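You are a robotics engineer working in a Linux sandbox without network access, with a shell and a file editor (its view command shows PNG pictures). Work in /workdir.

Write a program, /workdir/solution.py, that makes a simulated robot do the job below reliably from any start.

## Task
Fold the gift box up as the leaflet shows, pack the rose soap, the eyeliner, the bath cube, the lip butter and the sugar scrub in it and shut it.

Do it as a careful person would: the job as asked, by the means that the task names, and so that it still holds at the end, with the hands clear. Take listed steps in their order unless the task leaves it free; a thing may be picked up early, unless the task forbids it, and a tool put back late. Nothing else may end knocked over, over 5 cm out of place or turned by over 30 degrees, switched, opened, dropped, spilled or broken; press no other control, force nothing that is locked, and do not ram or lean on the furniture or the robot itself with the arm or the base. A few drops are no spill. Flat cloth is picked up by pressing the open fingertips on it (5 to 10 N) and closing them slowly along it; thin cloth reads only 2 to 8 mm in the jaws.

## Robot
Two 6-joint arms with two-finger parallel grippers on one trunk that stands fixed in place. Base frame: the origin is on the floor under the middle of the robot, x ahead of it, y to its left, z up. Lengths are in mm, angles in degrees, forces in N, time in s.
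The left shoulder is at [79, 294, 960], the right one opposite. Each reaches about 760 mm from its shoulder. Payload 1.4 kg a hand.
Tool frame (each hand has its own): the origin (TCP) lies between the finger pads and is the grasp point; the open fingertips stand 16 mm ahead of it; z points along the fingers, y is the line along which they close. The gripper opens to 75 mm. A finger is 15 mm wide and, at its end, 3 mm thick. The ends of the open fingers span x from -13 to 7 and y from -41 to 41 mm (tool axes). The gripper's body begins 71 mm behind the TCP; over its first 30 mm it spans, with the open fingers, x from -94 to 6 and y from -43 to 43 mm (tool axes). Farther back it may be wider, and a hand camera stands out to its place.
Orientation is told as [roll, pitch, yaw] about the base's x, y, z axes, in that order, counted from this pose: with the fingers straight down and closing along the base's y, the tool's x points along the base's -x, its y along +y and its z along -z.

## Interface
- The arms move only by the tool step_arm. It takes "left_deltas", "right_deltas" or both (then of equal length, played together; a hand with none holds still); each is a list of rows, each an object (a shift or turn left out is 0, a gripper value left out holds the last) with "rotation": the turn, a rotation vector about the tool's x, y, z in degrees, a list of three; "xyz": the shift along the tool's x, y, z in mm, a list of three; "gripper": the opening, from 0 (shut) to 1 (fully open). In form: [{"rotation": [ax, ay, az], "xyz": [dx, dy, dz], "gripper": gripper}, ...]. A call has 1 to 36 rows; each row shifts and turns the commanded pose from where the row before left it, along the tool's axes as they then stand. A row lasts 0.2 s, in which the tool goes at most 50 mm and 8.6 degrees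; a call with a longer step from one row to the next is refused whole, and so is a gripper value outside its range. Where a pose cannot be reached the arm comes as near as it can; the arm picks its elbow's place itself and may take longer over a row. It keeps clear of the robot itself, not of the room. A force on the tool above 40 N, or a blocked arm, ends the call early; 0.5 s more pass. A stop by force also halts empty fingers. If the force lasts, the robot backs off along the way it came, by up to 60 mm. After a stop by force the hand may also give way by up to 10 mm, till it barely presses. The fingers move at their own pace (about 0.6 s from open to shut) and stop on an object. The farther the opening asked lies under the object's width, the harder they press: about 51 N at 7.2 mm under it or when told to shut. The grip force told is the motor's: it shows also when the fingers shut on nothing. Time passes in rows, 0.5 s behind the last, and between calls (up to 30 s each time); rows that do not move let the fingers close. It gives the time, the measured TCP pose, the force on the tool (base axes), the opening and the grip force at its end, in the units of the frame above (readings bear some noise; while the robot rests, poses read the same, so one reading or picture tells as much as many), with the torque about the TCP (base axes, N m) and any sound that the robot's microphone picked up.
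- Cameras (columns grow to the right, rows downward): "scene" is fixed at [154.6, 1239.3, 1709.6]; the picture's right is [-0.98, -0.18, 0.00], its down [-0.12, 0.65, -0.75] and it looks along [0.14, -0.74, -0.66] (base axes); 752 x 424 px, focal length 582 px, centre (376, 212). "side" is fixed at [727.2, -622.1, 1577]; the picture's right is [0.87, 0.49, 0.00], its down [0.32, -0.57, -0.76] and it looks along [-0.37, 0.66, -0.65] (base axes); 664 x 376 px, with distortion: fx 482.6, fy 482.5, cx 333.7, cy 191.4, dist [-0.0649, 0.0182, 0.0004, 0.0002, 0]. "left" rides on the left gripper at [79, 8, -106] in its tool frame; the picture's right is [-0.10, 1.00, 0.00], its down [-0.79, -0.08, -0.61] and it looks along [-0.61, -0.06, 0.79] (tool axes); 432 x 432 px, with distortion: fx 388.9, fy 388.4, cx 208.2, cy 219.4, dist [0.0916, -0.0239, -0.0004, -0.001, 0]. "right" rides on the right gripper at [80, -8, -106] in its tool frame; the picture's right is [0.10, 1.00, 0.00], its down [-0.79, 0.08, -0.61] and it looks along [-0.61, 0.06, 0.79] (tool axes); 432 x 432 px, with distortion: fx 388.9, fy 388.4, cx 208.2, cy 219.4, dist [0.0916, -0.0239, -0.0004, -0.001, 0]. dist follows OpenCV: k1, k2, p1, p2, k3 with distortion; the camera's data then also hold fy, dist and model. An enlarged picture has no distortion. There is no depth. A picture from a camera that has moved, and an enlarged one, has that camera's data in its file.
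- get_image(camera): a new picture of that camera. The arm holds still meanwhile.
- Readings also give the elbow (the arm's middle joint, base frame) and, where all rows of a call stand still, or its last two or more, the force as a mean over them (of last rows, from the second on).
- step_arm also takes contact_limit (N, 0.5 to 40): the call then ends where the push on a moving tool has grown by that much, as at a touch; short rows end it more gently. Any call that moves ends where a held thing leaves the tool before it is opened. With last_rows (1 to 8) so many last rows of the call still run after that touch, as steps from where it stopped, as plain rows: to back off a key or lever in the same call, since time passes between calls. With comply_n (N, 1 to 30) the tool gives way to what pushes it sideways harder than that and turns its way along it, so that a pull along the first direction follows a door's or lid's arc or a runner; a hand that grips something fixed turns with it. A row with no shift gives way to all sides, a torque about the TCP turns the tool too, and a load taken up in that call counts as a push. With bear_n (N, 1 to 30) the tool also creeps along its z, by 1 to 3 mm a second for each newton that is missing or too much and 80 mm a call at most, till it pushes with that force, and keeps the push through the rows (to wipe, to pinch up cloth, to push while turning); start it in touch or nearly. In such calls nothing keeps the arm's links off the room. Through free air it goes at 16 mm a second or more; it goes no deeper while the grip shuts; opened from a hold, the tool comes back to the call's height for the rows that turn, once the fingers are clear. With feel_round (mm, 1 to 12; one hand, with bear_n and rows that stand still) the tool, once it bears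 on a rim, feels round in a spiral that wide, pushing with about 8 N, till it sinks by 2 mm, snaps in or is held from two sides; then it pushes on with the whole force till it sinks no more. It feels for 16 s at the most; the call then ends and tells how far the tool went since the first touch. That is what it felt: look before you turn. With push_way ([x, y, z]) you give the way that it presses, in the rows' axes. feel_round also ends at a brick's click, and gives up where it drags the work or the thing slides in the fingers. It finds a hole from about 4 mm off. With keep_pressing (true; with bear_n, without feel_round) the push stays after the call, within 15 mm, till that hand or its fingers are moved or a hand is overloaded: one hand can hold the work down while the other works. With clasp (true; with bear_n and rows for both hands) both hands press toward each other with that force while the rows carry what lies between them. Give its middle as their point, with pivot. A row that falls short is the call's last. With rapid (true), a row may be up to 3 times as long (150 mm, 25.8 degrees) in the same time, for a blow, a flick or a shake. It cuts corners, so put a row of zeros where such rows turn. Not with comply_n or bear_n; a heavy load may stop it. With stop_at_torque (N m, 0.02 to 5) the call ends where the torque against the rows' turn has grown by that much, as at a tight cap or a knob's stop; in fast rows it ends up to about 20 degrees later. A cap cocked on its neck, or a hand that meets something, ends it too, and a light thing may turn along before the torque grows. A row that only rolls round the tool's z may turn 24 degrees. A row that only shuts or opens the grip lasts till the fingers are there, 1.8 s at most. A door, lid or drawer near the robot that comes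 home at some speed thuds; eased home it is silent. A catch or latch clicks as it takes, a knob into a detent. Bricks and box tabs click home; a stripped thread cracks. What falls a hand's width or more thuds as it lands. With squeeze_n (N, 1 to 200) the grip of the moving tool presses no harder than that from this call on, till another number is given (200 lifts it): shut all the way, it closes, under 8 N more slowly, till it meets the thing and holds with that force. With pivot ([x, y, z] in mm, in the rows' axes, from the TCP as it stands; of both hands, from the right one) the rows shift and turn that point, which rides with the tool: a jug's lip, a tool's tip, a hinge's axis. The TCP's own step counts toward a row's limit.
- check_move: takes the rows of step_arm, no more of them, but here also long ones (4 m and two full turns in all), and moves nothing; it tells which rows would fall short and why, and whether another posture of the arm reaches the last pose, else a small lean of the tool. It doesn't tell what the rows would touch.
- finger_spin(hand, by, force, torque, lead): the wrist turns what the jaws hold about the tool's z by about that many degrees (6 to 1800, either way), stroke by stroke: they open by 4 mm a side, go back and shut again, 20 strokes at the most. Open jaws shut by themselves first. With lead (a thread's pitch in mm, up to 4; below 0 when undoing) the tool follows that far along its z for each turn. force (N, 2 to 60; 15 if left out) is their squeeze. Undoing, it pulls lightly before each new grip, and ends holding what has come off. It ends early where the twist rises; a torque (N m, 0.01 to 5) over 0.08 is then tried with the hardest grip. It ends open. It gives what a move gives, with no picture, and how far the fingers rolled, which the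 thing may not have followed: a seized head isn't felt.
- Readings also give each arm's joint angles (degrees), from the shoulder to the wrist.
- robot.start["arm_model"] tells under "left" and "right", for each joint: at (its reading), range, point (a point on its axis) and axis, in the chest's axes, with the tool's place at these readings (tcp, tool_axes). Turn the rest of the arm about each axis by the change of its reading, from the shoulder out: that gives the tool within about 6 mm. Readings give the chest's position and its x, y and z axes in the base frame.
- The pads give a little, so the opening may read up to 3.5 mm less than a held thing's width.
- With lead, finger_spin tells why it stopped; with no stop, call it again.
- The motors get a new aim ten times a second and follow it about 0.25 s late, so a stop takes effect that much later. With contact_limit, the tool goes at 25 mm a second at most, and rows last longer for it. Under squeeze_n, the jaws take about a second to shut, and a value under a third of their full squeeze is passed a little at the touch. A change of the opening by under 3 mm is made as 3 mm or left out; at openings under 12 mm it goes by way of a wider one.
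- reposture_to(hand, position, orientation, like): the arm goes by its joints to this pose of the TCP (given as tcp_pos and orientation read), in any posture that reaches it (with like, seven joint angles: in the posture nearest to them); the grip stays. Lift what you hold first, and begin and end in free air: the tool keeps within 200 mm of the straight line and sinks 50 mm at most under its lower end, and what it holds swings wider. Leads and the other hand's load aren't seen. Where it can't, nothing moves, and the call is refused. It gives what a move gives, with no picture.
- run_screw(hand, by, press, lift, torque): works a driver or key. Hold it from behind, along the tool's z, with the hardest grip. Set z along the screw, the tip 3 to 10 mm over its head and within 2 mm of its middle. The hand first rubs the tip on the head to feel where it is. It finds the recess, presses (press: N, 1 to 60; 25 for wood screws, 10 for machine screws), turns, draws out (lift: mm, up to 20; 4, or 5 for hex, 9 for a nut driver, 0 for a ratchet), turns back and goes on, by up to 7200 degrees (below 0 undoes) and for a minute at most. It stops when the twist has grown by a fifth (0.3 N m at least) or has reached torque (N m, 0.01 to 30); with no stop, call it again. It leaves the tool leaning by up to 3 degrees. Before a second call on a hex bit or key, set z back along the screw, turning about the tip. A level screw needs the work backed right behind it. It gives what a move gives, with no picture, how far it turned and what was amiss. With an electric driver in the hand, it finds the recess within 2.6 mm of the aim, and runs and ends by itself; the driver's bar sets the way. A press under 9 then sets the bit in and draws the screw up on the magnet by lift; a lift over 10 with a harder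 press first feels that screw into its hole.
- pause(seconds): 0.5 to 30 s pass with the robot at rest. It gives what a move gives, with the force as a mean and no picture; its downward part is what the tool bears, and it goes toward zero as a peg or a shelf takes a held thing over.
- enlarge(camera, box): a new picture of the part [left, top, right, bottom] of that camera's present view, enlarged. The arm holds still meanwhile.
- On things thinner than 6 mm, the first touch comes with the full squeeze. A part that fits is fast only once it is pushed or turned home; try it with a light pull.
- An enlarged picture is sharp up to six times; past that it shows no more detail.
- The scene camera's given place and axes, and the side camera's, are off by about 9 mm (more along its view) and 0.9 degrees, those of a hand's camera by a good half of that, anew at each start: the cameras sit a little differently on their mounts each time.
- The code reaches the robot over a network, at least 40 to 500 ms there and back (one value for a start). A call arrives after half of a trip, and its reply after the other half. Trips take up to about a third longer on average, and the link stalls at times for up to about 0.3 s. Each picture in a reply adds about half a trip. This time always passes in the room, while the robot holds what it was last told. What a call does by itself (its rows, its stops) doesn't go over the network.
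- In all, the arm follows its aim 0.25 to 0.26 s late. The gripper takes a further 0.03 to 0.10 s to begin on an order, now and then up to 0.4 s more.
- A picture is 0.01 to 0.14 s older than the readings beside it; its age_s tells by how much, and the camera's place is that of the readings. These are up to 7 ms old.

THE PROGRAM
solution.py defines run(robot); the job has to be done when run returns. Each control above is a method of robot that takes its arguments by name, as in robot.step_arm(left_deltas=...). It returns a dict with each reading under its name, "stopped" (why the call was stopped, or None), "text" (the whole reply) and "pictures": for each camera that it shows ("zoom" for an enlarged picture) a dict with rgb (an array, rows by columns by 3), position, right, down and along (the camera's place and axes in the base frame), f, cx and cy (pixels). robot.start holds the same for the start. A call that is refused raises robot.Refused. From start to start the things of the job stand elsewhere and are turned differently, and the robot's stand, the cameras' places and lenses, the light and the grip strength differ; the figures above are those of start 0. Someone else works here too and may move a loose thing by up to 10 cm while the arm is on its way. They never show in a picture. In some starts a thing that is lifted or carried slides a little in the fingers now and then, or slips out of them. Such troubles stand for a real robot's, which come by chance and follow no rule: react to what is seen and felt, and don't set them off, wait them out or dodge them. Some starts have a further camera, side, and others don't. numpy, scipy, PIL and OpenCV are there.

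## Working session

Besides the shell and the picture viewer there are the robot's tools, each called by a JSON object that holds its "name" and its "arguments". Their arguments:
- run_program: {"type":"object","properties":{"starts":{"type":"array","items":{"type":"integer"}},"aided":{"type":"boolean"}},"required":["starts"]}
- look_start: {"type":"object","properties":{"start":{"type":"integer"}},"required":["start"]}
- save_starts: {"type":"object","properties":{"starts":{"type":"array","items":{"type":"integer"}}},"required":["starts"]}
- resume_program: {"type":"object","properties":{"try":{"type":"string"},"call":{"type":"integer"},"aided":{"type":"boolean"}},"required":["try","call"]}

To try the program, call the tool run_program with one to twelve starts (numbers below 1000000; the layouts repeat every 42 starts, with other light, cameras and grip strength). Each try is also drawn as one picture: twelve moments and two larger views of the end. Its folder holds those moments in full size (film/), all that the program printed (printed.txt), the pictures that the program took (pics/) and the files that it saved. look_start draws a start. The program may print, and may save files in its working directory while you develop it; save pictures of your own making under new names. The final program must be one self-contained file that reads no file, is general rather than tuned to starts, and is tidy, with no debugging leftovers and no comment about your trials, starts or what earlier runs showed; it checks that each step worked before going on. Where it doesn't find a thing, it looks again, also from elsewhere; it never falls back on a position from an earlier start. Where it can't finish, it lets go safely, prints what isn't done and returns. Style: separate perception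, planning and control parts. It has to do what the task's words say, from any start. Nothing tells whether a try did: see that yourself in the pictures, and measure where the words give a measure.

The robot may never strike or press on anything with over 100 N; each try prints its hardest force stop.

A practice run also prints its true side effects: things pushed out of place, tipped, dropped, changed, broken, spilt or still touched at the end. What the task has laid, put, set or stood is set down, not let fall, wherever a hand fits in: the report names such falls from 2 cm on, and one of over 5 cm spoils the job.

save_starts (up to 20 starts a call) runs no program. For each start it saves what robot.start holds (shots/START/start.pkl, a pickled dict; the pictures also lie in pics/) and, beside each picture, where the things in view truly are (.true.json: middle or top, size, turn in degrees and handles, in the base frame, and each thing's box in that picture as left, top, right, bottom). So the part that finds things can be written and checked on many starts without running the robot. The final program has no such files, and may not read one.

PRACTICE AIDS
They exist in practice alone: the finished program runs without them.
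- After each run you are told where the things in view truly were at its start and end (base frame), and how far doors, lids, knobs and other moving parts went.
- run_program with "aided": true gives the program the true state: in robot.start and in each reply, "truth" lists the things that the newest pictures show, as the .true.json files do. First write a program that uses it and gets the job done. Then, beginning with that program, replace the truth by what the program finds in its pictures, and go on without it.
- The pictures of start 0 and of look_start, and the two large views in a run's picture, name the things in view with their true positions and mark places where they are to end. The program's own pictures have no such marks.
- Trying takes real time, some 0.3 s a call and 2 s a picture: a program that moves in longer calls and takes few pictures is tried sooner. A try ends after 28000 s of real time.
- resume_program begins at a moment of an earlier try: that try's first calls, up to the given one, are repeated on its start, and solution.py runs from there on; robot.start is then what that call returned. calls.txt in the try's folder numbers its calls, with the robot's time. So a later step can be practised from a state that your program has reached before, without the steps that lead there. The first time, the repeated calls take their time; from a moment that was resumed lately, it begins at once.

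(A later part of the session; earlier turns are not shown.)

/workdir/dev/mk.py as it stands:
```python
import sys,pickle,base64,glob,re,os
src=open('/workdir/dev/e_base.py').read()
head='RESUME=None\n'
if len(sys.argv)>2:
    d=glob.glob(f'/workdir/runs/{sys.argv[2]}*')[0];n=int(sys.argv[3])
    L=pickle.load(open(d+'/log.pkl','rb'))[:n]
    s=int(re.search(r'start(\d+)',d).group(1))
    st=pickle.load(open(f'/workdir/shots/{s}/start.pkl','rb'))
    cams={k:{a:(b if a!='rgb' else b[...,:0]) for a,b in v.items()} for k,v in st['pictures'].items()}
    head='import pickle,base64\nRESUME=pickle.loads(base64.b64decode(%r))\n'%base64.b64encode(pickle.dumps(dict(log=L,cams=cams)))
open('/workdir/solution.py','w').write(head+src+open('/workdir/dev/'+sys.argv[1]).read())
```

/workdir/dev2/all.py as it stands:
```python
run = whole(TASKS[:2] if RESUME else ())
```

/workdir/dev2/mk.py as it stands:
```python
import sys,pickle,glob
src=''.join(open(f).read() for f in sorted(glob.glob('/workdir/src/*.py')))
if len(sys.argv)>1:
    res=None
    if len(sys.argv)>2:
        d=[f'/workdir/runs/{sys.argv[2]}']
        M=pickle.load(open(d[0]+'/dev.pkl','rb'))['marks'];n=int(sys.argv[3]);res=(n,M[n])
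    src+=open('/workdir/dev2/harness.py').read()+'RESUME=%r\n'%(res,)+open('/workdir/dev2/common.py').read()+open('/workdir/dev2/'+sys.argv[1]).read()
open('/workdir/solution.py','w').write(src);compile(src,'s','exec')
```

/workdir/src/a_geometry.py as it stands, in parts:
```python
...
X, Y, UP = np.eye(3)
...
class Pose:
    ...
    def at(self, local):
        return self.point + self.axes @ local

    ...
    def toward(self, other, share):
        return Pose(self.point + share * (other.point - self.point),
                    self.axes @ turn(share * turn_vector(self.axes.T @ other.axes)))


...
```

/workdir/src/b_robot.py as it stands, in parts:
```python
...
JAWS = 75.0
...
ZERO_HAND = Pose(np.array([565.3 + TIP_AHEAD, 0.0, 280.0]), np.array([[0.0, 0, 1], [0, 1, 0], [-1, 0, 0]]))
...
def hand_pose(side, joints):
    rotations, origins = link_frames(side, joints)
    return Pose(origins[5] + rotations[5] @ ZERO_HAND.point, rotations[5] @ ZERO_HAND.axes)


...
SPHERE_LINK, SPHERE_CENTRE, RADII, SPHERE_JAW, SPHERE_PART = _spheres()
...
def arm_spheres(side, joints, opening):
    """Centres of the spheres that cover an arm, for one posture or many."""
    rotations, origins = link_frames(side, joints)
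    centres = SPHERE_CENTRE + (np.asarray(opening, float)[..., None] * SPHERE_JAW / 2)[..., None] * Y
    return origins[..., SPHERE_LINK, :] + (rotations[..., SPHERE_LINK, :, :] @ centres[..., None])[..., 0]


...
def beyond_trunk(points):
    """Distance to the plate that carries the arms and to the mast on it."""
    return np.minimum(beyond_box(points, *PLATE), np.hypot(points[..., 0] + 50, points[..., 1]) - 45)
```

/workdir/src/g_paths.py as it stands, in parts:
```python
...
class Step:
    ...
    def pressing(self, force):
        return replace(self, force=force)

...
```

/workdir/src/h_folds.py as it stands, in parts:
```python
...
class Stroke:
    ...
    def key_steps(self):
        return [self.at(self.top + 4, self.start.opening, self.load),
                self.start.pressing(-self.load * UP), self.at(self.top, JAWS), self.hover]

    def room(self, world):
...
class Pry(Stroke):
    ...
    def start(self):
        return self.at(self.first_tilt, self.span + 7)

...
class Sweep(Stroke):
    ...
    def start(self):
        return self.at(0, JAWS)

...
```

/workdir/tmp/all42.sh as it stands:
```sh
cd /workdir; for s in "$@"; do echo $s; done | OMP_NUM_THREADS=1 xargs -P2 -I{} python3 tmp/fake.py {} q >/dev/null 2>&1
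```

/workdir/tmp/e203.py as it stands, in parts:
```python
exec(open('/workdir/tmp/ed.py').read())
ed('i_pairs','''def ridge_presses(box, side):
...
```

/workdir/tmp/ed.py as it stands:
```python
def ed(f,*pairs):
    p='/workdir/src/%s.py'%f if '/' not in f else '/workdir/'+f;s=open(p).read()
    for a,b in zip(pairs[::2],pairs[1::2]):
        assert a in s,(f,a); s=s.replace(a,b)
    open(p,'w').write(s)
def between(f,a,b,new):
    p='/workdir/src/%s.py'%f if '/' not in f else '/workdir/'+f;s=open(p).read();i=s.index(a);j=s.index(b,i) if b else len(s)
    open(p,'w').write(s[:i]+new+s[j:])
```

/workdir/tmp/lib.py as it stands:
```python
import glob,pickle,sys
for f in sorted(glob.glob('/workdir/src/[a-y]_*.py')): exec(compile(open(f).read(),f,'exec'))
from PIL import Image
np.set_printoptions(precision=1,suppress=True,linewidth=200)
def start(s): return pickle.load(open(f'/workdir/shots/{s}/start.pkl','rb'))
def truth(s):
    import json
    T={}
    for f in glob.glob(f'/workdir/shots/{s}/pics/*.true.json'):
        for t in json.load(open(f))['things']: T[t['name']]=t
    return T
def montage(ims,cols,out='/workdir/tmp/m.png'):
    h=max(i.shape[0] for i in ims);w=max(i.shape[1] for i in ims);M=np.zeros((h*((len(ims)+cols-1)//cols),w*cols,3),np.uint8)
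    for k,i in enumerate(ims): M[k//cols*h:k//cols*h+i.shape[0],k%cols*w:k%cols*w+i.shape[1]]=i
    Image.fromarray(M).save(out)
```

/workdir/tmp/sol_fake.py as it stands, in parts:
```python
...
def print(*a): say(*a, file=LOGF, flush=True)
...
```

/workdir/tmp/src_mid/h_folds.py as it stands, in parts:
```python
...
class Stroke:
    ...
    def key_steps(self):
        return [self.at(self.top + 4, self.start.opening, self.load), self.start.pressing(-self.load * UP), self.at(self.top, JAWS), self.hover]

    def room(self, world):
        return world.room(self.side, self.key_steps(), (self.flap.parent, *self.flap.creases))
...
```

View /workdir/runs/063_start630/film.png

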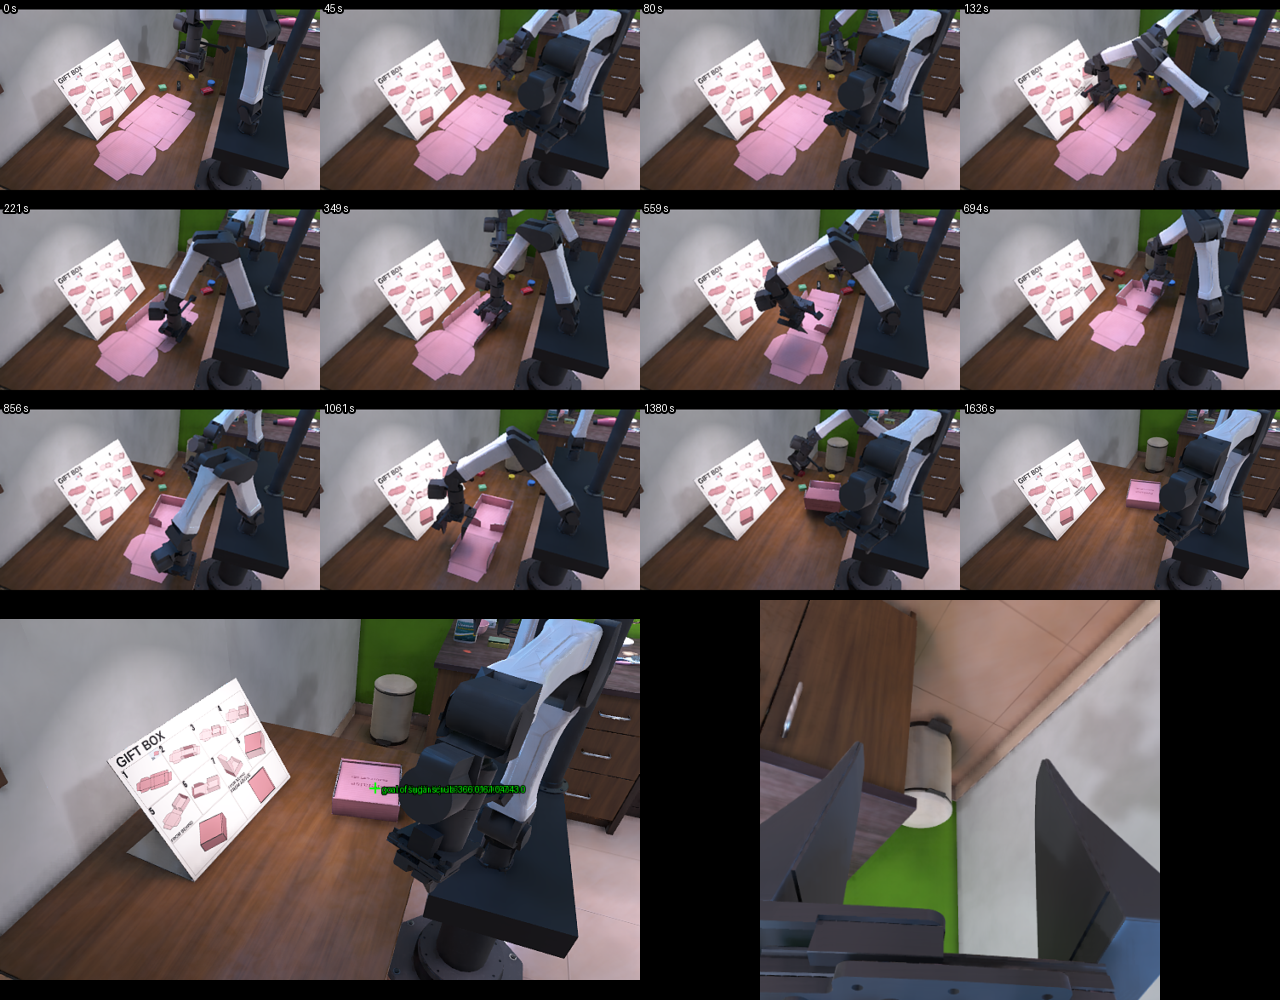

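```bash
cd /workdir && grep -n "" runs/063_start633/log.txt | sed -n '/STOP 105/,+62p' | cut -c1-260; grep -n "PLAN\|SLIDE" runs/063_start633/log.txt | head -12; grep -l "blocked" runs/05[378]_*/log.txt runs/06[123]_*/log.txt | xargs grep -h "blocked" | cut -c1-150
```

```text
73:  STOP 105 None ["left hand out of reach, approached as far as the arm can: row 2 (row 2: the arm would meet the robot's body; short by 5.0 mm and 2.0 degrees)"]
74:   trunk [18.  16.5 16.5 20.4] sphere [ -12.  -26. -103.] 5 aim [ 60.6  40.  107.6  34.3  83.7 -23.3]
75:  insist #105 t238 l [-112.9  -40.8    0.7] tilt-2.0 F [ 3  0 20] w63.2/63 g0 | 330,68,6 rfe=-9 rs=87
76:  insist #106 t242 l [-113.5  -41.7   62.5] tilt0.5 F [ 2 -2 -1] w75.0/75 g0 | 331,68,6 rfe=-9 rs=87
77:  look #107 scene 0.94 [5.5 2.6 0.5] rfe+9
78:  look #110 left 0.98 [5.4 2.8 0.5] 
79:SEEN n2 336,70,6 rfe=-9 rs=88
80:  mark 110
81:PLAN 110 0s Pry ls a1 in3 top35 lean0 K1.8
82:  look #112 left 0.96 [5.6 2.9 0.5] 
83:  move #113 t255 l [-109.8  -36.    10.9] tilt-2.9 F [0 0 3] w63.0/63 g0 | 331,68,6 rfe=-9 rs=87
84:  touch #115 t258 l [-108.4  -39.6    2.2] tilt-2.5 F [-1  2  6] w63.0/63 g0 | 331,68,6 rfe=-9 rs=87
85:  STOP 116 None ["left hand out of reach, approached as far as the arm can: row 2 (row 2: the arm would meet the robot's body; short by 4.0 mm and 1.0 degrees)"]
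86:   trunk [17.9 16.4 16.4 20.3] sphere [ -12.  -26. -103.] 5 aim [ 60.5  39.6 108.1  33.4  83.4 -22.8]
87:  insist #116 t259 l [-112.1  -40.5    0.8] tilt-2.0 F [ 1 -1 22] w63.0/63 g0 | 331,68,6 rfe=-9 rs=87
88:  insist #117 t262 l [-113.3  -39.3   60.7] tilt1.2 F [-1  0  0] w75.0/75 g0 | 331,68,6 rfe=-9 rs=87
89:  look #118 scene 0.93 [5.9 2.7 0.5] 
90:  look #121 left 0.98 [5.8 2.8 0.5] rbe+9
91:SEEN n2 336,70,6 rfe=-10 rs=88
92:  mark 121
93:PLAN 121 1s Pry ls a0 in3 top35 lean0 K1.8
94:  look #123 left 0.96 [5.8 2.8 0.5] 
95:  move #124 t274 l [-110.7  -40.2   10.5] tilt-2.7 F [-1  2  1] w63.0/63 g0 | 331,68,6 rfe=-9 rs=87
96:  touch #125 t275 l [-110.9  -39.1    2.1] tilt-2.6 F [-1  0 11] w63.0/63 g0 | 331,68,6 rfe=-9 rs=87
97:  insist #126 t282 l [-107.9  -39.4    3.3] tilt-2.8 F [-2 -1 22] w54.0/38 g4 | 330,68,6 rfe=-9 rs=87
98:  insist #127 t286 l [-104.   -38.7   21.8] tilt34.9 F [-4 -2 18] w48.5/38 g14 | 331,68,6 ls=37 rfe=-9 rs=87
99:  insist #128 t289 l [-110.1  -40.5   75.3] tilt-3.5 F [ 1 -2 -1] w74.8/75 g0 | 335,69,6 ls=11 rfe=-9 rs=87
100:  look #129 scene 0.93 [5.1 2.5 0. ] 
101:  look #131 left 1.00 [4.9 2.9 0. ] 
102:SEEN n2 339,71,6 ls=9 rfe=-10 rs=88
103:  mark 131
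104:PLAN 131 1s Pry ls a9 in3 top40 lean0 K2.2
105:  look #133 left 0.96 [ 4.9  2.8 -0. ] rbe+9
106:  move #134 t300 l [-109.1    1.8   13. ] tilt-3.7 F [0 0 1] w62.8/62 g0 | 335,69,6 ls=11 rs=87
107:  touch #139 t307 l [-108.2   -0.5    2.5] tilt-2.7 F [ 0  0 10] w62.8/62 g0 | 335,69,6 ls=11 rs=87
108:  STOP 140 None ["left hand out of reach, approached as far as the arm can: row 2 (row 2: the arm would meet the robot's body; short by 4.0 mm and 1.0 degrees)"]
109:   trunk [15.9 14.3 14.3 18.1] sphere [ -12.  -26. -103.] 5 aim [ 57.2  34.2 118.5  29.2  82.8 -27.1]
110:  insist #140 t308 l [-111.2   -0.2    0.9] tilt-1.9 F [-2  1 20] w62.8/63 g0 | 335,69,6 ls=11 rs=87
111:  STOP 141 stopped in row 9 (left hand): the arm was blocked (hand on the robot's body); the commande []
112:   trunk [19.3 17.7 16.1 14.5 12.9  5.1  2.5  2.7  2.9  3.1  3.7] sphere [ -8. -12. -80.] 5 aim [ 57.6  22.2 113.7  46.4  89.6 -26.5]
113:  insist #141 t310 l [-109.4   -7.8   17.5] tilt-1.7 F [0 0 0] w74.8/75 g0 | 337,69,6 ls=11 rfe=-9 rs=87
114:  look #142 scene 0.94 [6.  2.8 0.4] ls+12
115:  look #144 left 0.67 [5.9 2.7 0.4] ls+12
116:  look #146 left 1.00 [6.  2.1 0.4] rbe+9
117:SEEN n3 343,71,6 ls=12 rfe=-10 rs=88
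118:  mark 146
119:  sight #149 right rs 1.20 [ 221 -102  -17] err [1 1 0] tilt 0 z740
120:CARRY 149 rose soap right 180 -27 [ 221 -102  -17] [ 400 -210  -17]
121:  move #151 t348 r [-140.1 -162.7    7.6] tilt0.1 F [ 1 -1  0] w75.0/75 g0 | 337,69,6 ls=11 rfe=-9 rs=87
122:  carry #153 t355 r [  25.6 -289.2   18.9] tilt0.3 F [-1  0  0] w62.8/0 g10 | 337,69,6 ls=11 rfe=-9 rs=87
123:  touch #155 t358 r [  24.7 -291.3    6.5] tilt0.3 F [-3  0  5] w62.2/0 g14 | 337,69,6 ls=11 rfe=-9 rs=87
124:  insist #156 t360 r [  25.6 -293.3   77.7] tilt0.5 F [ 2  1 -1] w71.2/71 g0 | 337,69,6 ls=11 rfe=-9 rs=87
125:  sight #158 right rs 1.20 [ 400 -210  -10] err [1 1 0] tilt 0 z740
126:  mark 158
127:SLIDE [343.   71.1   6.4] [335.  90.  20.] ('right side',) l at [82 34 23] z [-0.  0. -1.] x [0. 1. 0.] c1
128:  insist #163 t378 l [67.5 70.7 24.2] tilt-1.6 F [ 4 -1  1] w2.8/0 g12 | 328,89,18 ls=11 rbe=-9 rfe=-9 rs=88
129:  insist #164 t380 l [69.7 68.8 95.8] tilt-1.6 F [ 1  0 -2] w28.8/29 g0 | 328,89,18 ls=11 rbe=-9 rfe=-9 rs=87
130:  look #165 scene 0.83 [5.9 2.1 0.4] rbe+9
131:  look #167 left 0.98 [5.7 2.4 0.4] rbe+9
132:SEEN n2 333,91,18 ls=12 rfe=-10 rs=88
133:  mark 167
134:PLAN 167 16s Pry ls a12 in3 top45 lean0 K1.7
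135:  look #169 left 1.00 [5.6 2.3 0.3] 
27:PLAN 47 0s Pry rs a0 in3 top50 lean0 K1.0
38:PLAN 62 0s Pry rs a21 in3 top50 lean0 K1.0
49:PLAN 73 0s Sweep rs a38 in26 top45 lean0 K1.1
59:PLAN 85 0s Sweep rs a81 in52 top35 lean0 K1.3
69:PLAN 97 0s Pry ls a0 in3 top35 lean0 K1.8
81:PLAN 110 0s Pry ls a1 in3 top35 lean0 K1.8
93:PLAN 121 1s Pry ls a0 in3 top35 lean0 K1.8
104:PLAN 131 1s Pry ls a9 in3 top40 lean0 K2.2
127:SLIDE [343.   71.1   6.4] [335.  90.  20.] ('right side',) l at [82 34 23] z [-0.  0. -1.] x [0. 1. 0.] c1
134:PLAN 167 16s Pry ls a12 in3 top45 lean0 K1.7
145:PLAN 179 0s Pry ls a27 in3 top45 lean0 K2.1
156:PLAN 191 0s Sweep ls a38 in26 top45 lean0 K2.0
  STOP 113 stopped in row 6 (left hand): the arm was blocked (hand on something outside); the command []
  STOP 141 stopped in row 9 (left hand): the arm was blocked (hand on the robot's body); the commande []
```

```bash
cd /workdir && cat src/b_robot.py
```

```text
# ======================================================================================
# Models: the robot
# ======================================================================================
# An arm is described in its zero posture, with the upper arm upright and the hand pointing ahead.

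SIGN = {"left": 1, "right": -1}
OTHER = {"left": "right", "right": "left"}
JAWS = 75.0
TIP_AHEAD = 16.0
ZERO_JOINTS = np.array([0.0, 0.0, 90.0, 0.0, 90.0, 0.0])
JOINT_LOW = np.array([-148.0, -88.0, 22.0, -88.0, 2.0, -118.0])
JOINT_HIGH = np.array([173.0, 118.0, 175.0, 88.0, 178.0, 118.0])
JOINT_POINTS = np.array([[60, 0, -40.9], [80, 0, 0], [80, 0, 264], [325, 0, 324], [399, 0, 363.5], [434.3, 0, 324]])
JOINT_AXES = {side: np.array([[0, 0, -s], Y, Y, Y, [0, 0, s], [-s, 0, 0]], float) for side, s in SIGN.items()}
CROOK = np.degrees(np.arctan2(60, 245))  # the elbow's angle in a stretched arm
ZERO_HAND = Pose(np.array([565.3 + TIP_AHEAD, 0.0, 280.0]), np.array([[0.0, 0, 1], [0, 1, 0], [-1, 0, 0]]))
SHOULDER = {side: np.array([60.0, 300.0 * s, 960.0]) for side, s in SIGN.items()}
PLATE = np.array([[-45.0, -450, 850], [165.0, 450, 893]])
LENS = {side: np.array([79.5, 8.0 * s, -122.0]) for side, s in SIGN.items()}
LENS_ALONG = {side: unit([-0.61, -0.06 * s, 0.79]) for side, s in SIGN.items()}
MASSES = ((1, (80, 0, 132), 1.3), (2, (200, 0, 320), 1.0), (3, (380, 0, 350), 0.46), (4, (420, 0, 324), 0.35),
          (5, (495, 0, 322), 1.1))
MOTOR_GIVE = np.degrees(1 / np.array([300.0, 350.0, 300.0, 20.0, 10.0, 13.0]))  # degrees for each N m
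GEAR_GIVE = np.array([0.12, 0.04, 0.07, 0.45, 0.57, 0.31])  # the part that the readings don't show
_SPIN = {side: np.array([np.cross(np.eye(3), a) for a in axes]) for side, axes in JOINT_AXES.items()}


def link_frames(side, joints):
    """Rotation and origin of the six links, for one posture or many."""
    joints = np.asarray(joints, float)
    angles = np.radians(joints - ZERO_JOINTS)[..., None, None]
    turns = np.eye(3) + np.sin(angles) * _SPIN[side] + (1 - np.cos(angles)) * (_SPIN[side] @ _SPIN[side])
    rotation, origin = np.eye(3), SHOULDER[side] * [0, 1, 1]
    rotations, origins = [], []
    for i, point in enumerate(JOINT_POINTS):
        turned = rotation @ turns[..., i, :, :]
        rotation, origin = turned, origin + (rotation - turned) @ point
        rotations.append(rotation)
        origins.append(origin)
    return np.stack(rotations, -3), np.stack(origins, -2)


def hand_pose(side, joints):
    rotations, origins = link_frames(side, joints)
    return Pose(origins[5] + rotations[5] @ ZERO_HAND.point, rotations[5] @ ZERO_HAND.axes)


def joint_lines(side, joints):
    """Axis of each joint and a point on it."""
    rotations, origins = link_frames(side, joints)
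    return (np.einsum("nij,nj->ni", rotations, JOINT_AXES[side]),
            origins + np.einsum("nij,nj->ni", rotations, JOINT_POINTS))


def joint_torques(side, joints, force, at):
    axes, points = joint_lines(side, joints)
    return (axes * np.cross(at - points, force)).sum(1) / 1000


def sag(side, joints):
    """How far the joints give under the arm's own weight."""
    rotations, origins = link_frames(side, joints)
    return GEAR_GIVE * sum(joint_torques(side, joints, -9.81 * mass * UP, origins[link] + rotations[link] @ centre)
                           * (np.arange(6) <= link) for link, centre, mass in MASSES)


def solve_joints(side, pose):
    """The joint angles for a pose; beyond the arm's reach they lie outside their range."""
    upper, fore = 264.0, np.hypot(245, 60)
    wrist = pose.at([-44.0, 0.0, -166.3 - TIP_AHEAD]) - SHOULDER[side]
    yaw = bearing(wrist)
    m = turn(-UP * yaw) @ pose.axes @ ZERO_HAND.axes.T
    pitch = np.degrees(np.arctan2(-m[2, 0], m[0, 0]))
    swing = np.degrees(np.arcsin(np.clip(m[1, 0], -1, 1)))
    roll = np.degrees(np.arctan2(-m[1, 2], m[1, 1]))
    ahead, up = np.hypot(wrist[0], wrist[1]) - 20 - 74 * cosd(pitch), wrist[2] + 74 * sind(pitch)
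    span = np.clip(np.hypot(ahead, up), 20, upper + fore - 0.01)
    shoulder = np.degrees(np.arctan2(ahead, up) - np.arccos((upper**2 + span**2 - fore**2) / (2 * upper * span)))
    elbow = 180 + CROOK - np.degrees(np.arccos((upper**2 + fore**2 - span**2) / (2 * upper * fore)))
    elbow -= (np.hypot(ahead, up) - span) / 4
    s = SIGN[side]
    return np.array([-s * yaw, shoulder, elbow, pitch - shoulder - elbow + 90, 90 + s * swing, -s * roll])


def joint_room(joints):
    """How far the tightest joint is from its limit."""
    return np.minimum(joints - JOINT_LOW, JOINT_HIGH - joints).min(-1)


def _spheres():
    """Rows of link, centre, radius, jaw (-1, 1, or 0 for none) and part."""
    rows = [(0, (60, 0, -55), 48), (1, (80, 0, 0), 55), *[(1, (80, 0, z), 40) for z in (70, 130, 190)],
            (2, (80, 0, 264), 58), (2, (125, 0, 315), 48), *[(2, (x, 0, 324), 36) for x in (185, 230, 275)],
            (3, (325, 0, 324), 48), (3, (360, 0, 360), 38), (3, (399, 0, 392), 45), (4, (408, 0, 324), 40)]
    rows = [(link, centre, radius, 0, 0 if link < 2 else 1) for link, centre, radius in rows]
    body = [((-44, 0, -132), 33), ((85, 0, -128), 25), ((52, 0, -130), 13), ((22, 0, -128), 14)]
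    body += [((x, y, -103), 20) for x in (-76, -44, -12) for y in (-26, 0, 26)]
    rows += [(5, ZERO_HAND.at(centre), radius, 0, 2) for centre, radius in body]
    for jaw in (-1, 1):
        for depth, radius, places in ((3, 3, (4, -4)), (14, 4, (3, -6, -14)), (28, 5, (2, -8, -17, -26)),
                                      (44, 7, (0, -12, -24, -37)), (62, 11, (-3, -19, -35, -52)),
                                      (80, 13, (-8, -32, -56, -80))):
            rows += [(5, ZERO_HAND.at([x, jaw * (radius - 1), -depth]), radius, jaw, 4 if depth < 70 else 3)
                     for x in places]
    return [np.array(column) for column in zip(*rows)]


SPHERE_LINK, SPHERE_CENTRE, RADII, SPHERE_JAW, SPHERE_PART = _spheres()
UPPER_ARM, HAND, FINGERS = SPHERE_PART == 0, SPHERE_PART >= 2, SPHERE_PART == 4


def arm_spheres(side, joints, opening):
    """Centres of the spheres that cover an arm, for one posture or many."""
    rotations, origins = link_frames(side, joints)
    centres = SPHERE_CENTRE + (np.asarray(opening, float)[..., None] * SPHERE_JAW / 2)[..., None] * Y
    return origins[..., SPHERE_LINK, :] + (rotations[..., SPHERE_LINK, :, :] @ centres[..., None])[..., 0]


class ArmModel:
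    """An arm as it truly is. Its errors: shift (3) and tilt (2) of its foot, and an offset for each joint.

    A nearly stretched arm shows only a share of its foot's error. Postures are given as the motors read them.
    """
    USUAL_SAG = np.array([0.0, 0.35, 0.45, 0.15, 0.0, 0.0])

    def __init__(self, side, errors):
        self.side, self.shift, self.tilt, self.offsets = side, errors[:3].copy(), flat(errors[3:5]), errors[5:11].copy()

    def _joints(self, posture):
        return posture + self.offsets + sag(self.side, posture)

    def _stretch(self, joints, way=1):
        """How far the foot is shifted along the arm, and the most of that which shows."""
        yaw, bend = -SIGN[self.side] * joints[..., 0], (joints[..., 2] - CROOK) / 2
        slope, (x, y, z) = joints[..., 1] + bend, self.shift
        along = (x * cosd(yaw) + y * sind(yaw)) * sind(slope) + z * cosd(slope)
        return along, 38.7 * sind(np.maximum(bend - 2.15 * way * np.sign(along), 1))

    def _share(self, joints, way=1):
        along, most = self._stretch(joints, way)
        return most / np.maximum(np.abs(along), most)

    def _placed(self, pose, share):
        return pose.turned(share * self.tilt, SHOULDER[self.side]).shifted(share * self.shift)

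    def pose(self, posture):
        joints = self._joints(posture)
        return self._placed(hand_pose(self.side, joints), self._share(joints))

    def spheres(self, postures, opening):
        joints = postures + self.offsets + self.USUAL_SAG
        centres = arm_spheres(self.side, joints, opening)
        moves = self.shift + (centres - SHOULDER[self.side]) @ (turn(self.tilt) - np.eye(3)).T
        return centres + self._share(joints)[..., None, None] * moves

    def twists(self, posture):
        """The twist (turn, shift) by which each error moves the hand."""
        joints = self._joints(posture)
        (axes, points), (along, most) = joint_lines(self.side, joints), self._stretch(joints)
        reach = unit(points[3] - points[1])
        shifts = np.eye(3) - np.outer(reach, reach) * np.interp(abs(along) - most, (-5, 5), (0, 1))
        lines = [(X, SHOULDER[self.side]), (Y, SHOULDER[self.side]), *zip(axes, points + self.shift)]
        twists = [[0, 0, 0, *shift] for shift in shifts] + [np.radians([*axis, *cross(at, axis)]) for axis, at in lines]
        return [*self._share(joints) * np.array(twists[:5]), *twists[5:]]

    def posture(self, pose, exact=False):
        joints = solve_joints(self.side, self._placed(pose, -1))
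        if joints[2] > 0 and self._share(joints) < 1:
            joints = solve_joints(self.side, self._placed(pose, -self._share(solve_joints(self.side, pose), -1)))
        return joints - self.offsets - (sag(self.side, joints) if exact else self.USUAL_SAG)

    def give(self, posture, force, contact):
        """How far beyond a posture the motors must aim so that a point of the hand presses with a force."""
        if not np.any(force):
            return np.zeros(6)
        point = hand_pose(self.side, posture).at(contact)
        return (MOTOR_GIVE + GEAR_GIVE) * joint_torques(self.side, posture, force, point)

    def stiffness(self, posture):
        """Force for each mm by which the fingertips are aimed under a level that they rest on."""
        point = hand_pose(self.side, posture).point
        torques = np.array([joint_torques(self.side, posture, axis, point) for axis in np.eye(3)])
        return np.linalg.inv(1000 * torques * np.radians(MOTOR_GIVE + GEAR_GIVE) @ torques.T)[2, 2]


def beyond_trunk(points):
    """Distance to the plate that carries the arms and to the mast on it."""
    return np.minimum(beyond_box(points, *PLATE), np.hypot(points[..., 0] + 50, points[..., 1]) - 45)
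```

```bash
cd /workdir && grep -B1 "   trunk" runs/0[456]*/log.txt | grep -v "^--" | sed 's/hand out of reach, approached as far as the arm can//' | cut -c1-250 | tail -50
```

```text
runs/051_start53/log.txt-  STOP 165 None ["left : row 3 (row 3: the arm would meet the robot's body; short by 12.0 mm and 4.0 degrees)"]
runs/051_start53/log.txt:   trunk [21.9 20.9 20.9 24.5 31.4 36.2 31.4 24.5 30.3 37.3 45.4 56.5 63.5] sphere [ -12.  -26. -103.] 5 aim [ 48.4  44.1 105.7  46.7  82.  -49.6]
runs/051_start53/log.txt-  STOP 173 None ["left : row 2 (row 2: the arm would meet the robot's body; short by 9.0 mm and 3.0 degrees)"]
runs/051_start53/log.txt:   trunk [14.7 11.5 11.5 15.3 21.7 28.1 21.7 15.3 21.8 31.  40.7 52.6 58.9] sphere [ -76.  -26. -103.] 5 aim [ 48.7  40.1 107.3  44.5  77.8 -46.4]
runs/051_start53/log.txt-  STOP 181 None ["left : row 2 (row 2: the arm would meet the robot's body; short by 5.0 mm and 2.0 degrees)"]
runs/051_start53/log.txt:   trunk [19.8 19.1 19.1 22.6 27.4 29.6 27.4 22.6 28.6 35.8 42.6 52.1 58.2] sphere [ -12.  -26. -103.] 5 aim [ 49.7  44.1 105.1  49.9  85.3 -47.7]
runs/051_start53/log.txt-  STOP 196 None ["left : row 3 (row 3: the arm would meet the robot's body; short by 9.0 mm and 3.0 degrees)"]
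runs/051_start53/log.txt:   trunk [19.9 19.  19.  22.6 29.  32.9 29.  22.6 28.7 36.  43.6 54.3 61. ] sphere [ -12.  -26. -103.] 5 aim [ 49.2  44.1 105.3  47.8  83.2 -48.3]
runs/051_start53/log.txt-  STOP 213 None ["left : row 2 (row 2: the arm would meet the robot's body; short by 13.0 mm and 4.0 degrees)"]
runs/051_start53/log.txt:   trunk [16.4 15.7 15.7 19.2 24.2 27.7 27.7 27.7 27.7 24.2 19.2 19.2 19.2 19.2 25.  32.1 38.9 48.5 54.6] sphere [ -12.  -26. -103.] 5 aim [ 49.8  43.5 105.8  49.8  84.3 -47.5]
runs/051_start53/log.txt-  STOP 223 None ["left : row 2 (row 2: the arm would meet the robot's body; short by 11.0 mm and 3.0 degrees)"]
runs/051_start53/log.txt:   trunk [18.2 15.9 15.9 19.4 23.6 27.3 23.6 19.4 27.7 35.8 45.  56.8 63.9] sphere [ -44.     0.  -173.3] 4 aim [ 14.9  26.8 137.   32.2  83.7 104.6]
runs/051_start53/log.txt-  STOP 231 None ["left : row 3 (row 3: the arm would meet the robot's body; short by 12.0 mm and 4.0 degrees)"]
runs/051_start53/log.txt:   trunk [21.5 20.3 20.3 23.9 30.3 35.8 30.3 23.9 29.7 37.5 44.9 55.3 61.8] sphere [ -12.  -26. -103.] 5 aim [ 48.9  43.9 104.8  49.6  83.7 -47.7]
runs/051_start53/log.txt-  STOP 238 None ["left : row 1 (row 1: the arm would meet the robot's body; short by 3.0 mm and 1.0 degrees)"]
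runs/051_start53/log.txt:   trunk [16.9 16.3 16.3 19.7 24.7 28.1 24.7 19.7 25.5 33.  39.9 49.5 55.6] sphere [ -12.  -26. -103.] 5 aim [ 49.6  43.4 106.1  49.7  84.8 -47.3]
runs/057_start72/log.txt-  STOP 722 None ["right : row 2 (row 2: the arm would meet the robot's body; short by 8.0 mm and 0.0 degrees)"]
runs/057_start72/log.txt:   trunk [11.2 14.3] sphere [ -3.  10. -62.] 5 aim [ 33.   30.6 132.1  46.3 101.6 -26.5]
runs/058_start108/log.txt-  STOP 112 None ["left : row 2 (row 2: the arm would meet the robot's body; short by 13.0 mm and 4.0 degrees)"]
runs/058_start108/log.txt:   trunk [23.5 19.8 19.8 22.5] sphere [ -76.  -26. -103.] 5 aim [ 50.   29.2 134.1  23.7  92.3 -55.1]
runs/058_start108/log.txt-  STOP 157 None ["left : row 2 (row 2: the arm would meet the robot's body; short by 9.0 mm and 3.0 degrees)"]
runs/058_start108/log.txt:   trunk [18.2 15.3] sphere [-80. -12. -80.] 5 aim [ 48.9  27.5 130.6  25.9  82.2 -56.2]
runs/063_start633/log.txt-  STOP 105 None ["left : row 2 (row 2: the arm would meet the robot's body; short by 5.0 mm and 2.0 degrees)"]
runs/063_start633/log.txt:   trunk [18.  16.5 16.5 20.4] sphere [ -12.  -26. -103.] 5 aim [ 60.6  40.  107.6  34.3  83.7 -23.3]
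runs/063_start633/log.txt-  STOP 116 None ["left : row 2 (row 2: the arm would meet the robot's body; short by 4.0 mm and 1.0 degrees)"]
runs/063_start633/log.txt:   trunk [17.9 16.4 16.4 20.3] sphere [ -12.  -26. -103.] 5 aim [ 60.5  39.6 108.1  33.4  83.4 -22.8]
runs/063_start633/log.txt-  STOP 140 None ["left : row 2 (row 2: the arm would meet the robot's body; short by 4.0 mm and 1.0 degrees)"]
runs/063_start633/log.txt:   trunk [15.9 14.3 14.3 18.1] sphere [ -12.  -26. -103.] 5 aim [ 57.2  34.2 118.5  29.2  82.8 -27.1]
runs/063_start633/log.txt-  STOP 141 stopped in row 9 (left hand): the arm was blocked (hand on the robot's body); the commande []
runs/063_start633/log.txt:   trunk [19.3 17.7 16.1 14.5 12.9  5.1  2.5  2.7  2.9  3.1  3.7] sphere [ -8. -12. -80.] 5 aim [ 57.6  22.2 113.7  46.4  89.6 -26.5]
```

```bash
cd /workdir && cat > tmp/t124.py <<'EOF'
exec(open('/workdir/tmp/lib.py').read())
for aim,short in (([60.6,40.,107.6,34.3,83.7,-23.3],5),([57.2,34.2,118.5,29.2,82.8,-27.1],4),([50.,29.2,134.1,23.7,92.3,-55.1],13),([48.9,27.5,130.6,25.9,82.2,-56.2],9)):
    aim=np.array(aim);P=hand_pose('left',aim)
    print('tip',P.point,'x',np.round(P.axes[:,0],2).tolist(),'y',np.round(P.axes[:,1],2).tolist(),'z',np.round(P.axes[:,2],2).tolist(),short)
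    for z in (850,893):
        for x in (0,-45,-90):
            ys=np.linspace(-300,400,701);L=(np.c_[np.full(701,165),ys,np.full(701,z)]-P.point)@P.axes;print('  ',z,L[np.abs(L[:,0]-x).argmin()],end='')
        print()
    d=beyond_trunk(arm_spheres('left',aim,63))-RADII
    print([(int(SPHERE_LINK[i]),((SPHERE_CENTRE[i]-ZERO_HAND.point)@ZERO_HAND.axes).astype(int).tolist(),int(d[i])) for i in np.argsort(d)[:8]])
EOF
python3 tmp/t124.py; grep -n "PLAN" runs/058_start108/log.txt | head -12; ls runs/063_start633/film
```

```text
tip [216.1  17.5 731.9] x [-0.11, 0.99, -0.01] y [0.99, 0.11, -0.11] z [-0.11, -0.03, -0.99] 5
   850 [  -0.5  -64.4 -111.5]   850 [ -45.2  -69.2 -110.4]   850 [ -89.9  -74.  -109.2]
   893 [  -0.   -69.2 -154.2]   893 [ -44.7  -74.  -153.1]   893 [ -90.5  -78.9 -152. ]
[(0, [335, 0, -521], -36), (1, [280, 0, -501], 12), (5, [-12, -26, -103], 20), (5, [-44, -26, -103], 23), (5, [-8, -12, -80], 25), (5, [-32, -12, -80], 26), (5, [-76, -26, -103], 26), (5, [-56, -12, -80], 27)]
tip [212.7  57.7 732.2] x [-0.1, 0.99, -0.03] y [0.99, 0.1, -0.13] z [-0.12, -0.04, -0.99] 4
   850 [   0.   -62.1 -110.8]   850 [ -44.7  -66.6 -109. ]   850 [ -90.5  -71.1 -107.2]
   893 [  -0.2  -67.5 -153.5]   893 [ -44.9  -71.9 -151.7]   893 [ -89.7  -76.4 -149.9]
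[(0, [335, 0, -521], -36), (1, [280, 0, -501], 12), (5, [-12, -26, -103], 17), (5, [-44, -26, -103], 20), (5, [-8, -12, -80], 23), (5, [-32, -12, -80], 23), (5, [-76, -26, -103], 23), (5, [-56, -12, -80], 24)]
tip [235.1 158.9 723.3] x [0.27, 0.96, 0.1] y [0.96, -0.26, -0.08] z [-0.05, 0.12, -0.99] 13
   850 [   0.3  -78.8 -121.6]   850 [ -44.8  -66.7 -127.2]   850 [ -89.8  -54.5 -132.8]
   893 [  -0.1  -80.8 -164.8]   893 [ -45.2  -68.7 -170.4]   893 [ -90.2  -56.6 -176. ]
[(0, [335, 0, -521], -36), (1, [280, 0, -501], 12), (5, [-76, -26, -103], 22), (4, [-44, 0, -173], 26), (5, [-44, -26, -103], 26), (5, [-44, 0, -132], 31), (5, [-12, -26, -103], 32), (5, [-56, -12, -80], 39)]
tip [230.7 121.8 732. ] x [0.25, 0.97, -0.07] y [0.96, -0.26, -0.13] z [-0.15, -0.04, -0.99] 9
   850 [   0.1  -85.3 -107.9]   850 [ -45.3  -73.2 -106.2]   850 [ -89.7  -61.3 -104.4]
   893 [  -0.2  -91.8 -150.5]   893 [ -44.6  -79.9 -148.8]   893 [ -89.9  -67.8 -147.1]
[(0, [335, 0, -521], -36), (1, [280, 0, -501], 12), (5, [-76, -26, -103], 17), (5, [-80, -12, -80], 18), (5, [-56, -12, -80], 23), (5, [-44, -26, -103], 25), (5, [-32, -12, -80], 28), (5, [-8, -12, -80], 33)]
27:PLAN 44 0s Pry rs a0 in3 top50 lean0 K0.9
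38:PLAN 56 0s Pry rs a7 in3 top50 lean0 K1.0
49:PLAN 70 0s Pry rs a23 in3 top50 lean0 K1.0
60:PLAN 81 0s Sweep rs a41 in28 top45 lean0 K1.1
70:PLAN 93 0s Sweep rs a81 in52 top35 lean0 K1.2
80:PLAN 106 0s Pry ls a-0 in3 top35 lean-15 K2.7
93:PLAN 116 0s Pry ls a1 in3 top40 lean0 K3.9
103:PLAN 128 0s Pry ls a7 in3 top40 lean0 K3.9
114:PLAN 141 0s Pry ls a22 in3 top40 lean0 K3.9
125:PLAN 151 0s Sweep ls a33 in23 top35 lean0 K2.9
143:PLAN 170 7s Sweep ls a32 in23 top45 lean0 K2.3
153:PLAN 182 0s Sweep ls a82 in52 top35 lean0 K2.1
00_0s.png
01_47s.png
02_87s.png
03_147s.png
04_241s.png
05_380s.png
06_621s.png
07_776s.png
08_958s.png
09_1184s.png
10_1463s.png
11_1700s.png
```

```bash
cd /workdir && cat > tmp/e204.py <<'EOF'
exec(open('/workdir/tmp/ed.py').read())
ed('b_robot','''(80, 13, (-8, -32, -56, -80))):''','''(80, 13, (-8, -32, -56, -80)), (100, 13, (-8, -80))):''')
ed('h_folds','''        return [self.at(self.top + 4, self.start.opening, self.load),
                self.start.pressing(-self.load * UP), self.at(self.top, JAWS), self.hover]
''','''        return [self.at(self.top + 4, self.start.opening, self.load), self.start.pressing(-self.load * UP),
                self.at(self.top, JAWS), replace(self.start.toward(self.hover, 0.6), opening=JAWS), self.hover]
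''')
EOF
python3 tmp/e204.py; python3 dev2/mk.py all.py; (nohup bash tmp/all42.sh 3 11 21 22 35 29 24 8 > /dev/null 2>&1 &) ; grep -n "" runs/063_start632/log.txt | sed -n '/MARK seat_front/,/MARK pack/p' | cut -c1-170 | grep -v "move #\|insist #\|touch #"
```

```text
521:MARK seat_front 652 t1231 wall2752 cpu273 453,-35,1 fro=90 inn=89 lfe=90 lw=88 rfe=90 rs=89 top=90 tuc=64
522:  sight #655 right rs 1.20 [ 576 -220  -22] err [ 1 -2  0] tilt 0 z740
523:CARRY 655 rose soap right 90 15 [ 576 -220  -22] [427  -4   0]
525:  carry #659 t1247 r [-25.9  36.4  26.9] tilt0.1 F [0 0 1] w39.5/0 g13 | 453,-35,1 bac=37 fro=90 inn=89 lbe=85 lfe=90 ls=89 rbe=85 rs=89 top=90
528:  sight #668 right rs 0.40 [575 -12   1] err [151  -8   0] tilt 0 z743
529:  sight #669 scene rs 0.54 [422  -1   8] err [-2  2  7] tilt 0 z743
530:  sight #671 right rs 1.20 [424  -5   0] err [0 0 0] tilt 0 z743
531:  mark 671
532:  sight #673 right bc 0.74 [ 423 -169  -90] err [ 1 -2 89] tilt 0 z740
533:CARRY 673 bath cube right 90 15 [ 423 -169  -90] [489  -4   0]
535:  carry #679 t1272 r [38.1 34.9 28.7] tilt-0.0 F [ 3  3 -1] w39.8/0 g11 | 453,-35,1 bac=37 fro=90 inn=89 lbe=85 ls=89 rbe=85 rfe=90 rs=89 top=90
538:  sight #688 right bc 1.18 [486  -2 -89] err [0 0 0] tilt 0 z743
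539:  mark 688
540:  sight #690 right lb 1.20 [ 422 -236    0] err [1 0 0] tilt 0 z740
541:CARRY 690 lip butter right 180 0 [ 422 -236    0] [425 -51   0]
543:  carry #694 t1294 r [-28.8 -13.1  24. ] tilt-0.2 F [-4 -3  1] w37.2/0 g12 | 453,-35,1 bac=37 fro=90 inn=89 lbe=85 lfe=90 ls=89 rfe=90 rs=89 top=90
546:  sight #699 right lb 1.16 [425 -51   0] err [0 1 0] tilt 0 z743
547:  mark 699
548:  sight #701 right ss 1.20 [ 602 -120    0] err [0 0 0] tilt 0 z740
549:CARRY 701 sugar scrub right 120 30 [ 602 -120    0] [484 -50  60]
551:  carry #706 t1312 r [30.  -7.9 28.4] tilt-0.3 F [ 0  0 -1] w41.2/0 g10 | 453,-35,1 bac=37 fro=90 inn=89 lfe=90 ls=89 rbe=85 rfe=90 rs=89 top=90
554:  sight #716 right ss 1.15 [487 -47   0] err [1 3 0] tilt 0 z743
555:  mark 716
556:TROUBLE 716 the eyeliner can't be laid in the box
557:  look #719 scene 0.96 [ 2.3 -4.8 -0.1] 
558:  look #721 left 0.77 [ 2.5 -4.9 -0.3] 
559:SEEN n2 455,-39,0 bac=35(-2) fro=90 inn=85 lbe=86 lfe=88 ls=90 lw=90 rbe=86 rfe=88 rs=90 rw=91 top=95 tuc=64
560:  mark 721
561:  sight #722 scene eye 0.55 [ 325 -386   77] err [-375 -288  -88] tilt 0 z740
562:  sight #724 right eye 0.51 [ 292 -298  -90] err [-409 -200  -76] tilt 0 z740
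563:  sight #726 right eye 0.61 [ 256 -223   84] err [-444 -125  -81] tilt 0 z740
564:  sight #728 right eye 1.06 [ 702 -101  -14] err [ 1 -3  0] tilt 0 z740
565:MARK find_gifts 728 t1351 wall2929 cpu281 453,-35,1 bac=37 lbe=85 lw=88 rbe=85 rfe=90 rs=89 rw=91 tuc=64
566:  sight #730 right eye 1.08 [ 703 -100  -14] err [ 2 -2  0] tilt 0 z740
567:CARRY 730 eyeliner right 90 45 [ 703 -100  -14] [ 560 -190   45]
569:  carry #738 t1371 r [ 106.2 -146.4   30.1] tilt-14.0 F [-1  0  1] w19.6/0 g10 | 453,-35,1 fro=90 inn=89 lw=88 rfe=90 rs=89 rw=91 top=90 tuc=64
572:  sight #743 right eye 0.68 [ 559 -182   43] err [ 2  3 -1] tilt 0 z740
573:  sight #744 scene eye 0.53 [ 326 -384   76] err [-231 -198   31] tilt 0 z740
574:  sight #746 right eye 0.35 [ 382 -339  -53] err [-175 -153   81] tilt 0 z740
575:  sight #748 right eye 1.16 [ 559 -188   43] err [ 2 -2 -1] tilt 0 z740
576:  mark 748
577:  sight #751 right eye 1.06 [ 559 -188   45] err [ 2 -2  0] tilt 0 z740
578:CARRY 751 eyeliner right 90 15 [ 559 -188   45] [456 -87   0]
580:  carry #758 t1403 r [ -0.2 -48.8  26.5] tilt-0.4 F [-1 -1  1] w19.6/0 g14 | 453,-35,1 fro=90 inn=89 lbe=85 lfe=90 ls=89 rbe=85 rfe=90 rs=89 top=90
583:  sight #764 right eye 1.14 [459 -87   1] err [1 0 0] tilt 0 z743
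584:  mark 764
585:MARK pack 764 t1409 wall3037 cpu287 453,-36,1 fro=90 inn=89 lbe=85 lfe=90 ls=89 rbe=85 rfe=90 rs=89 top=90
```

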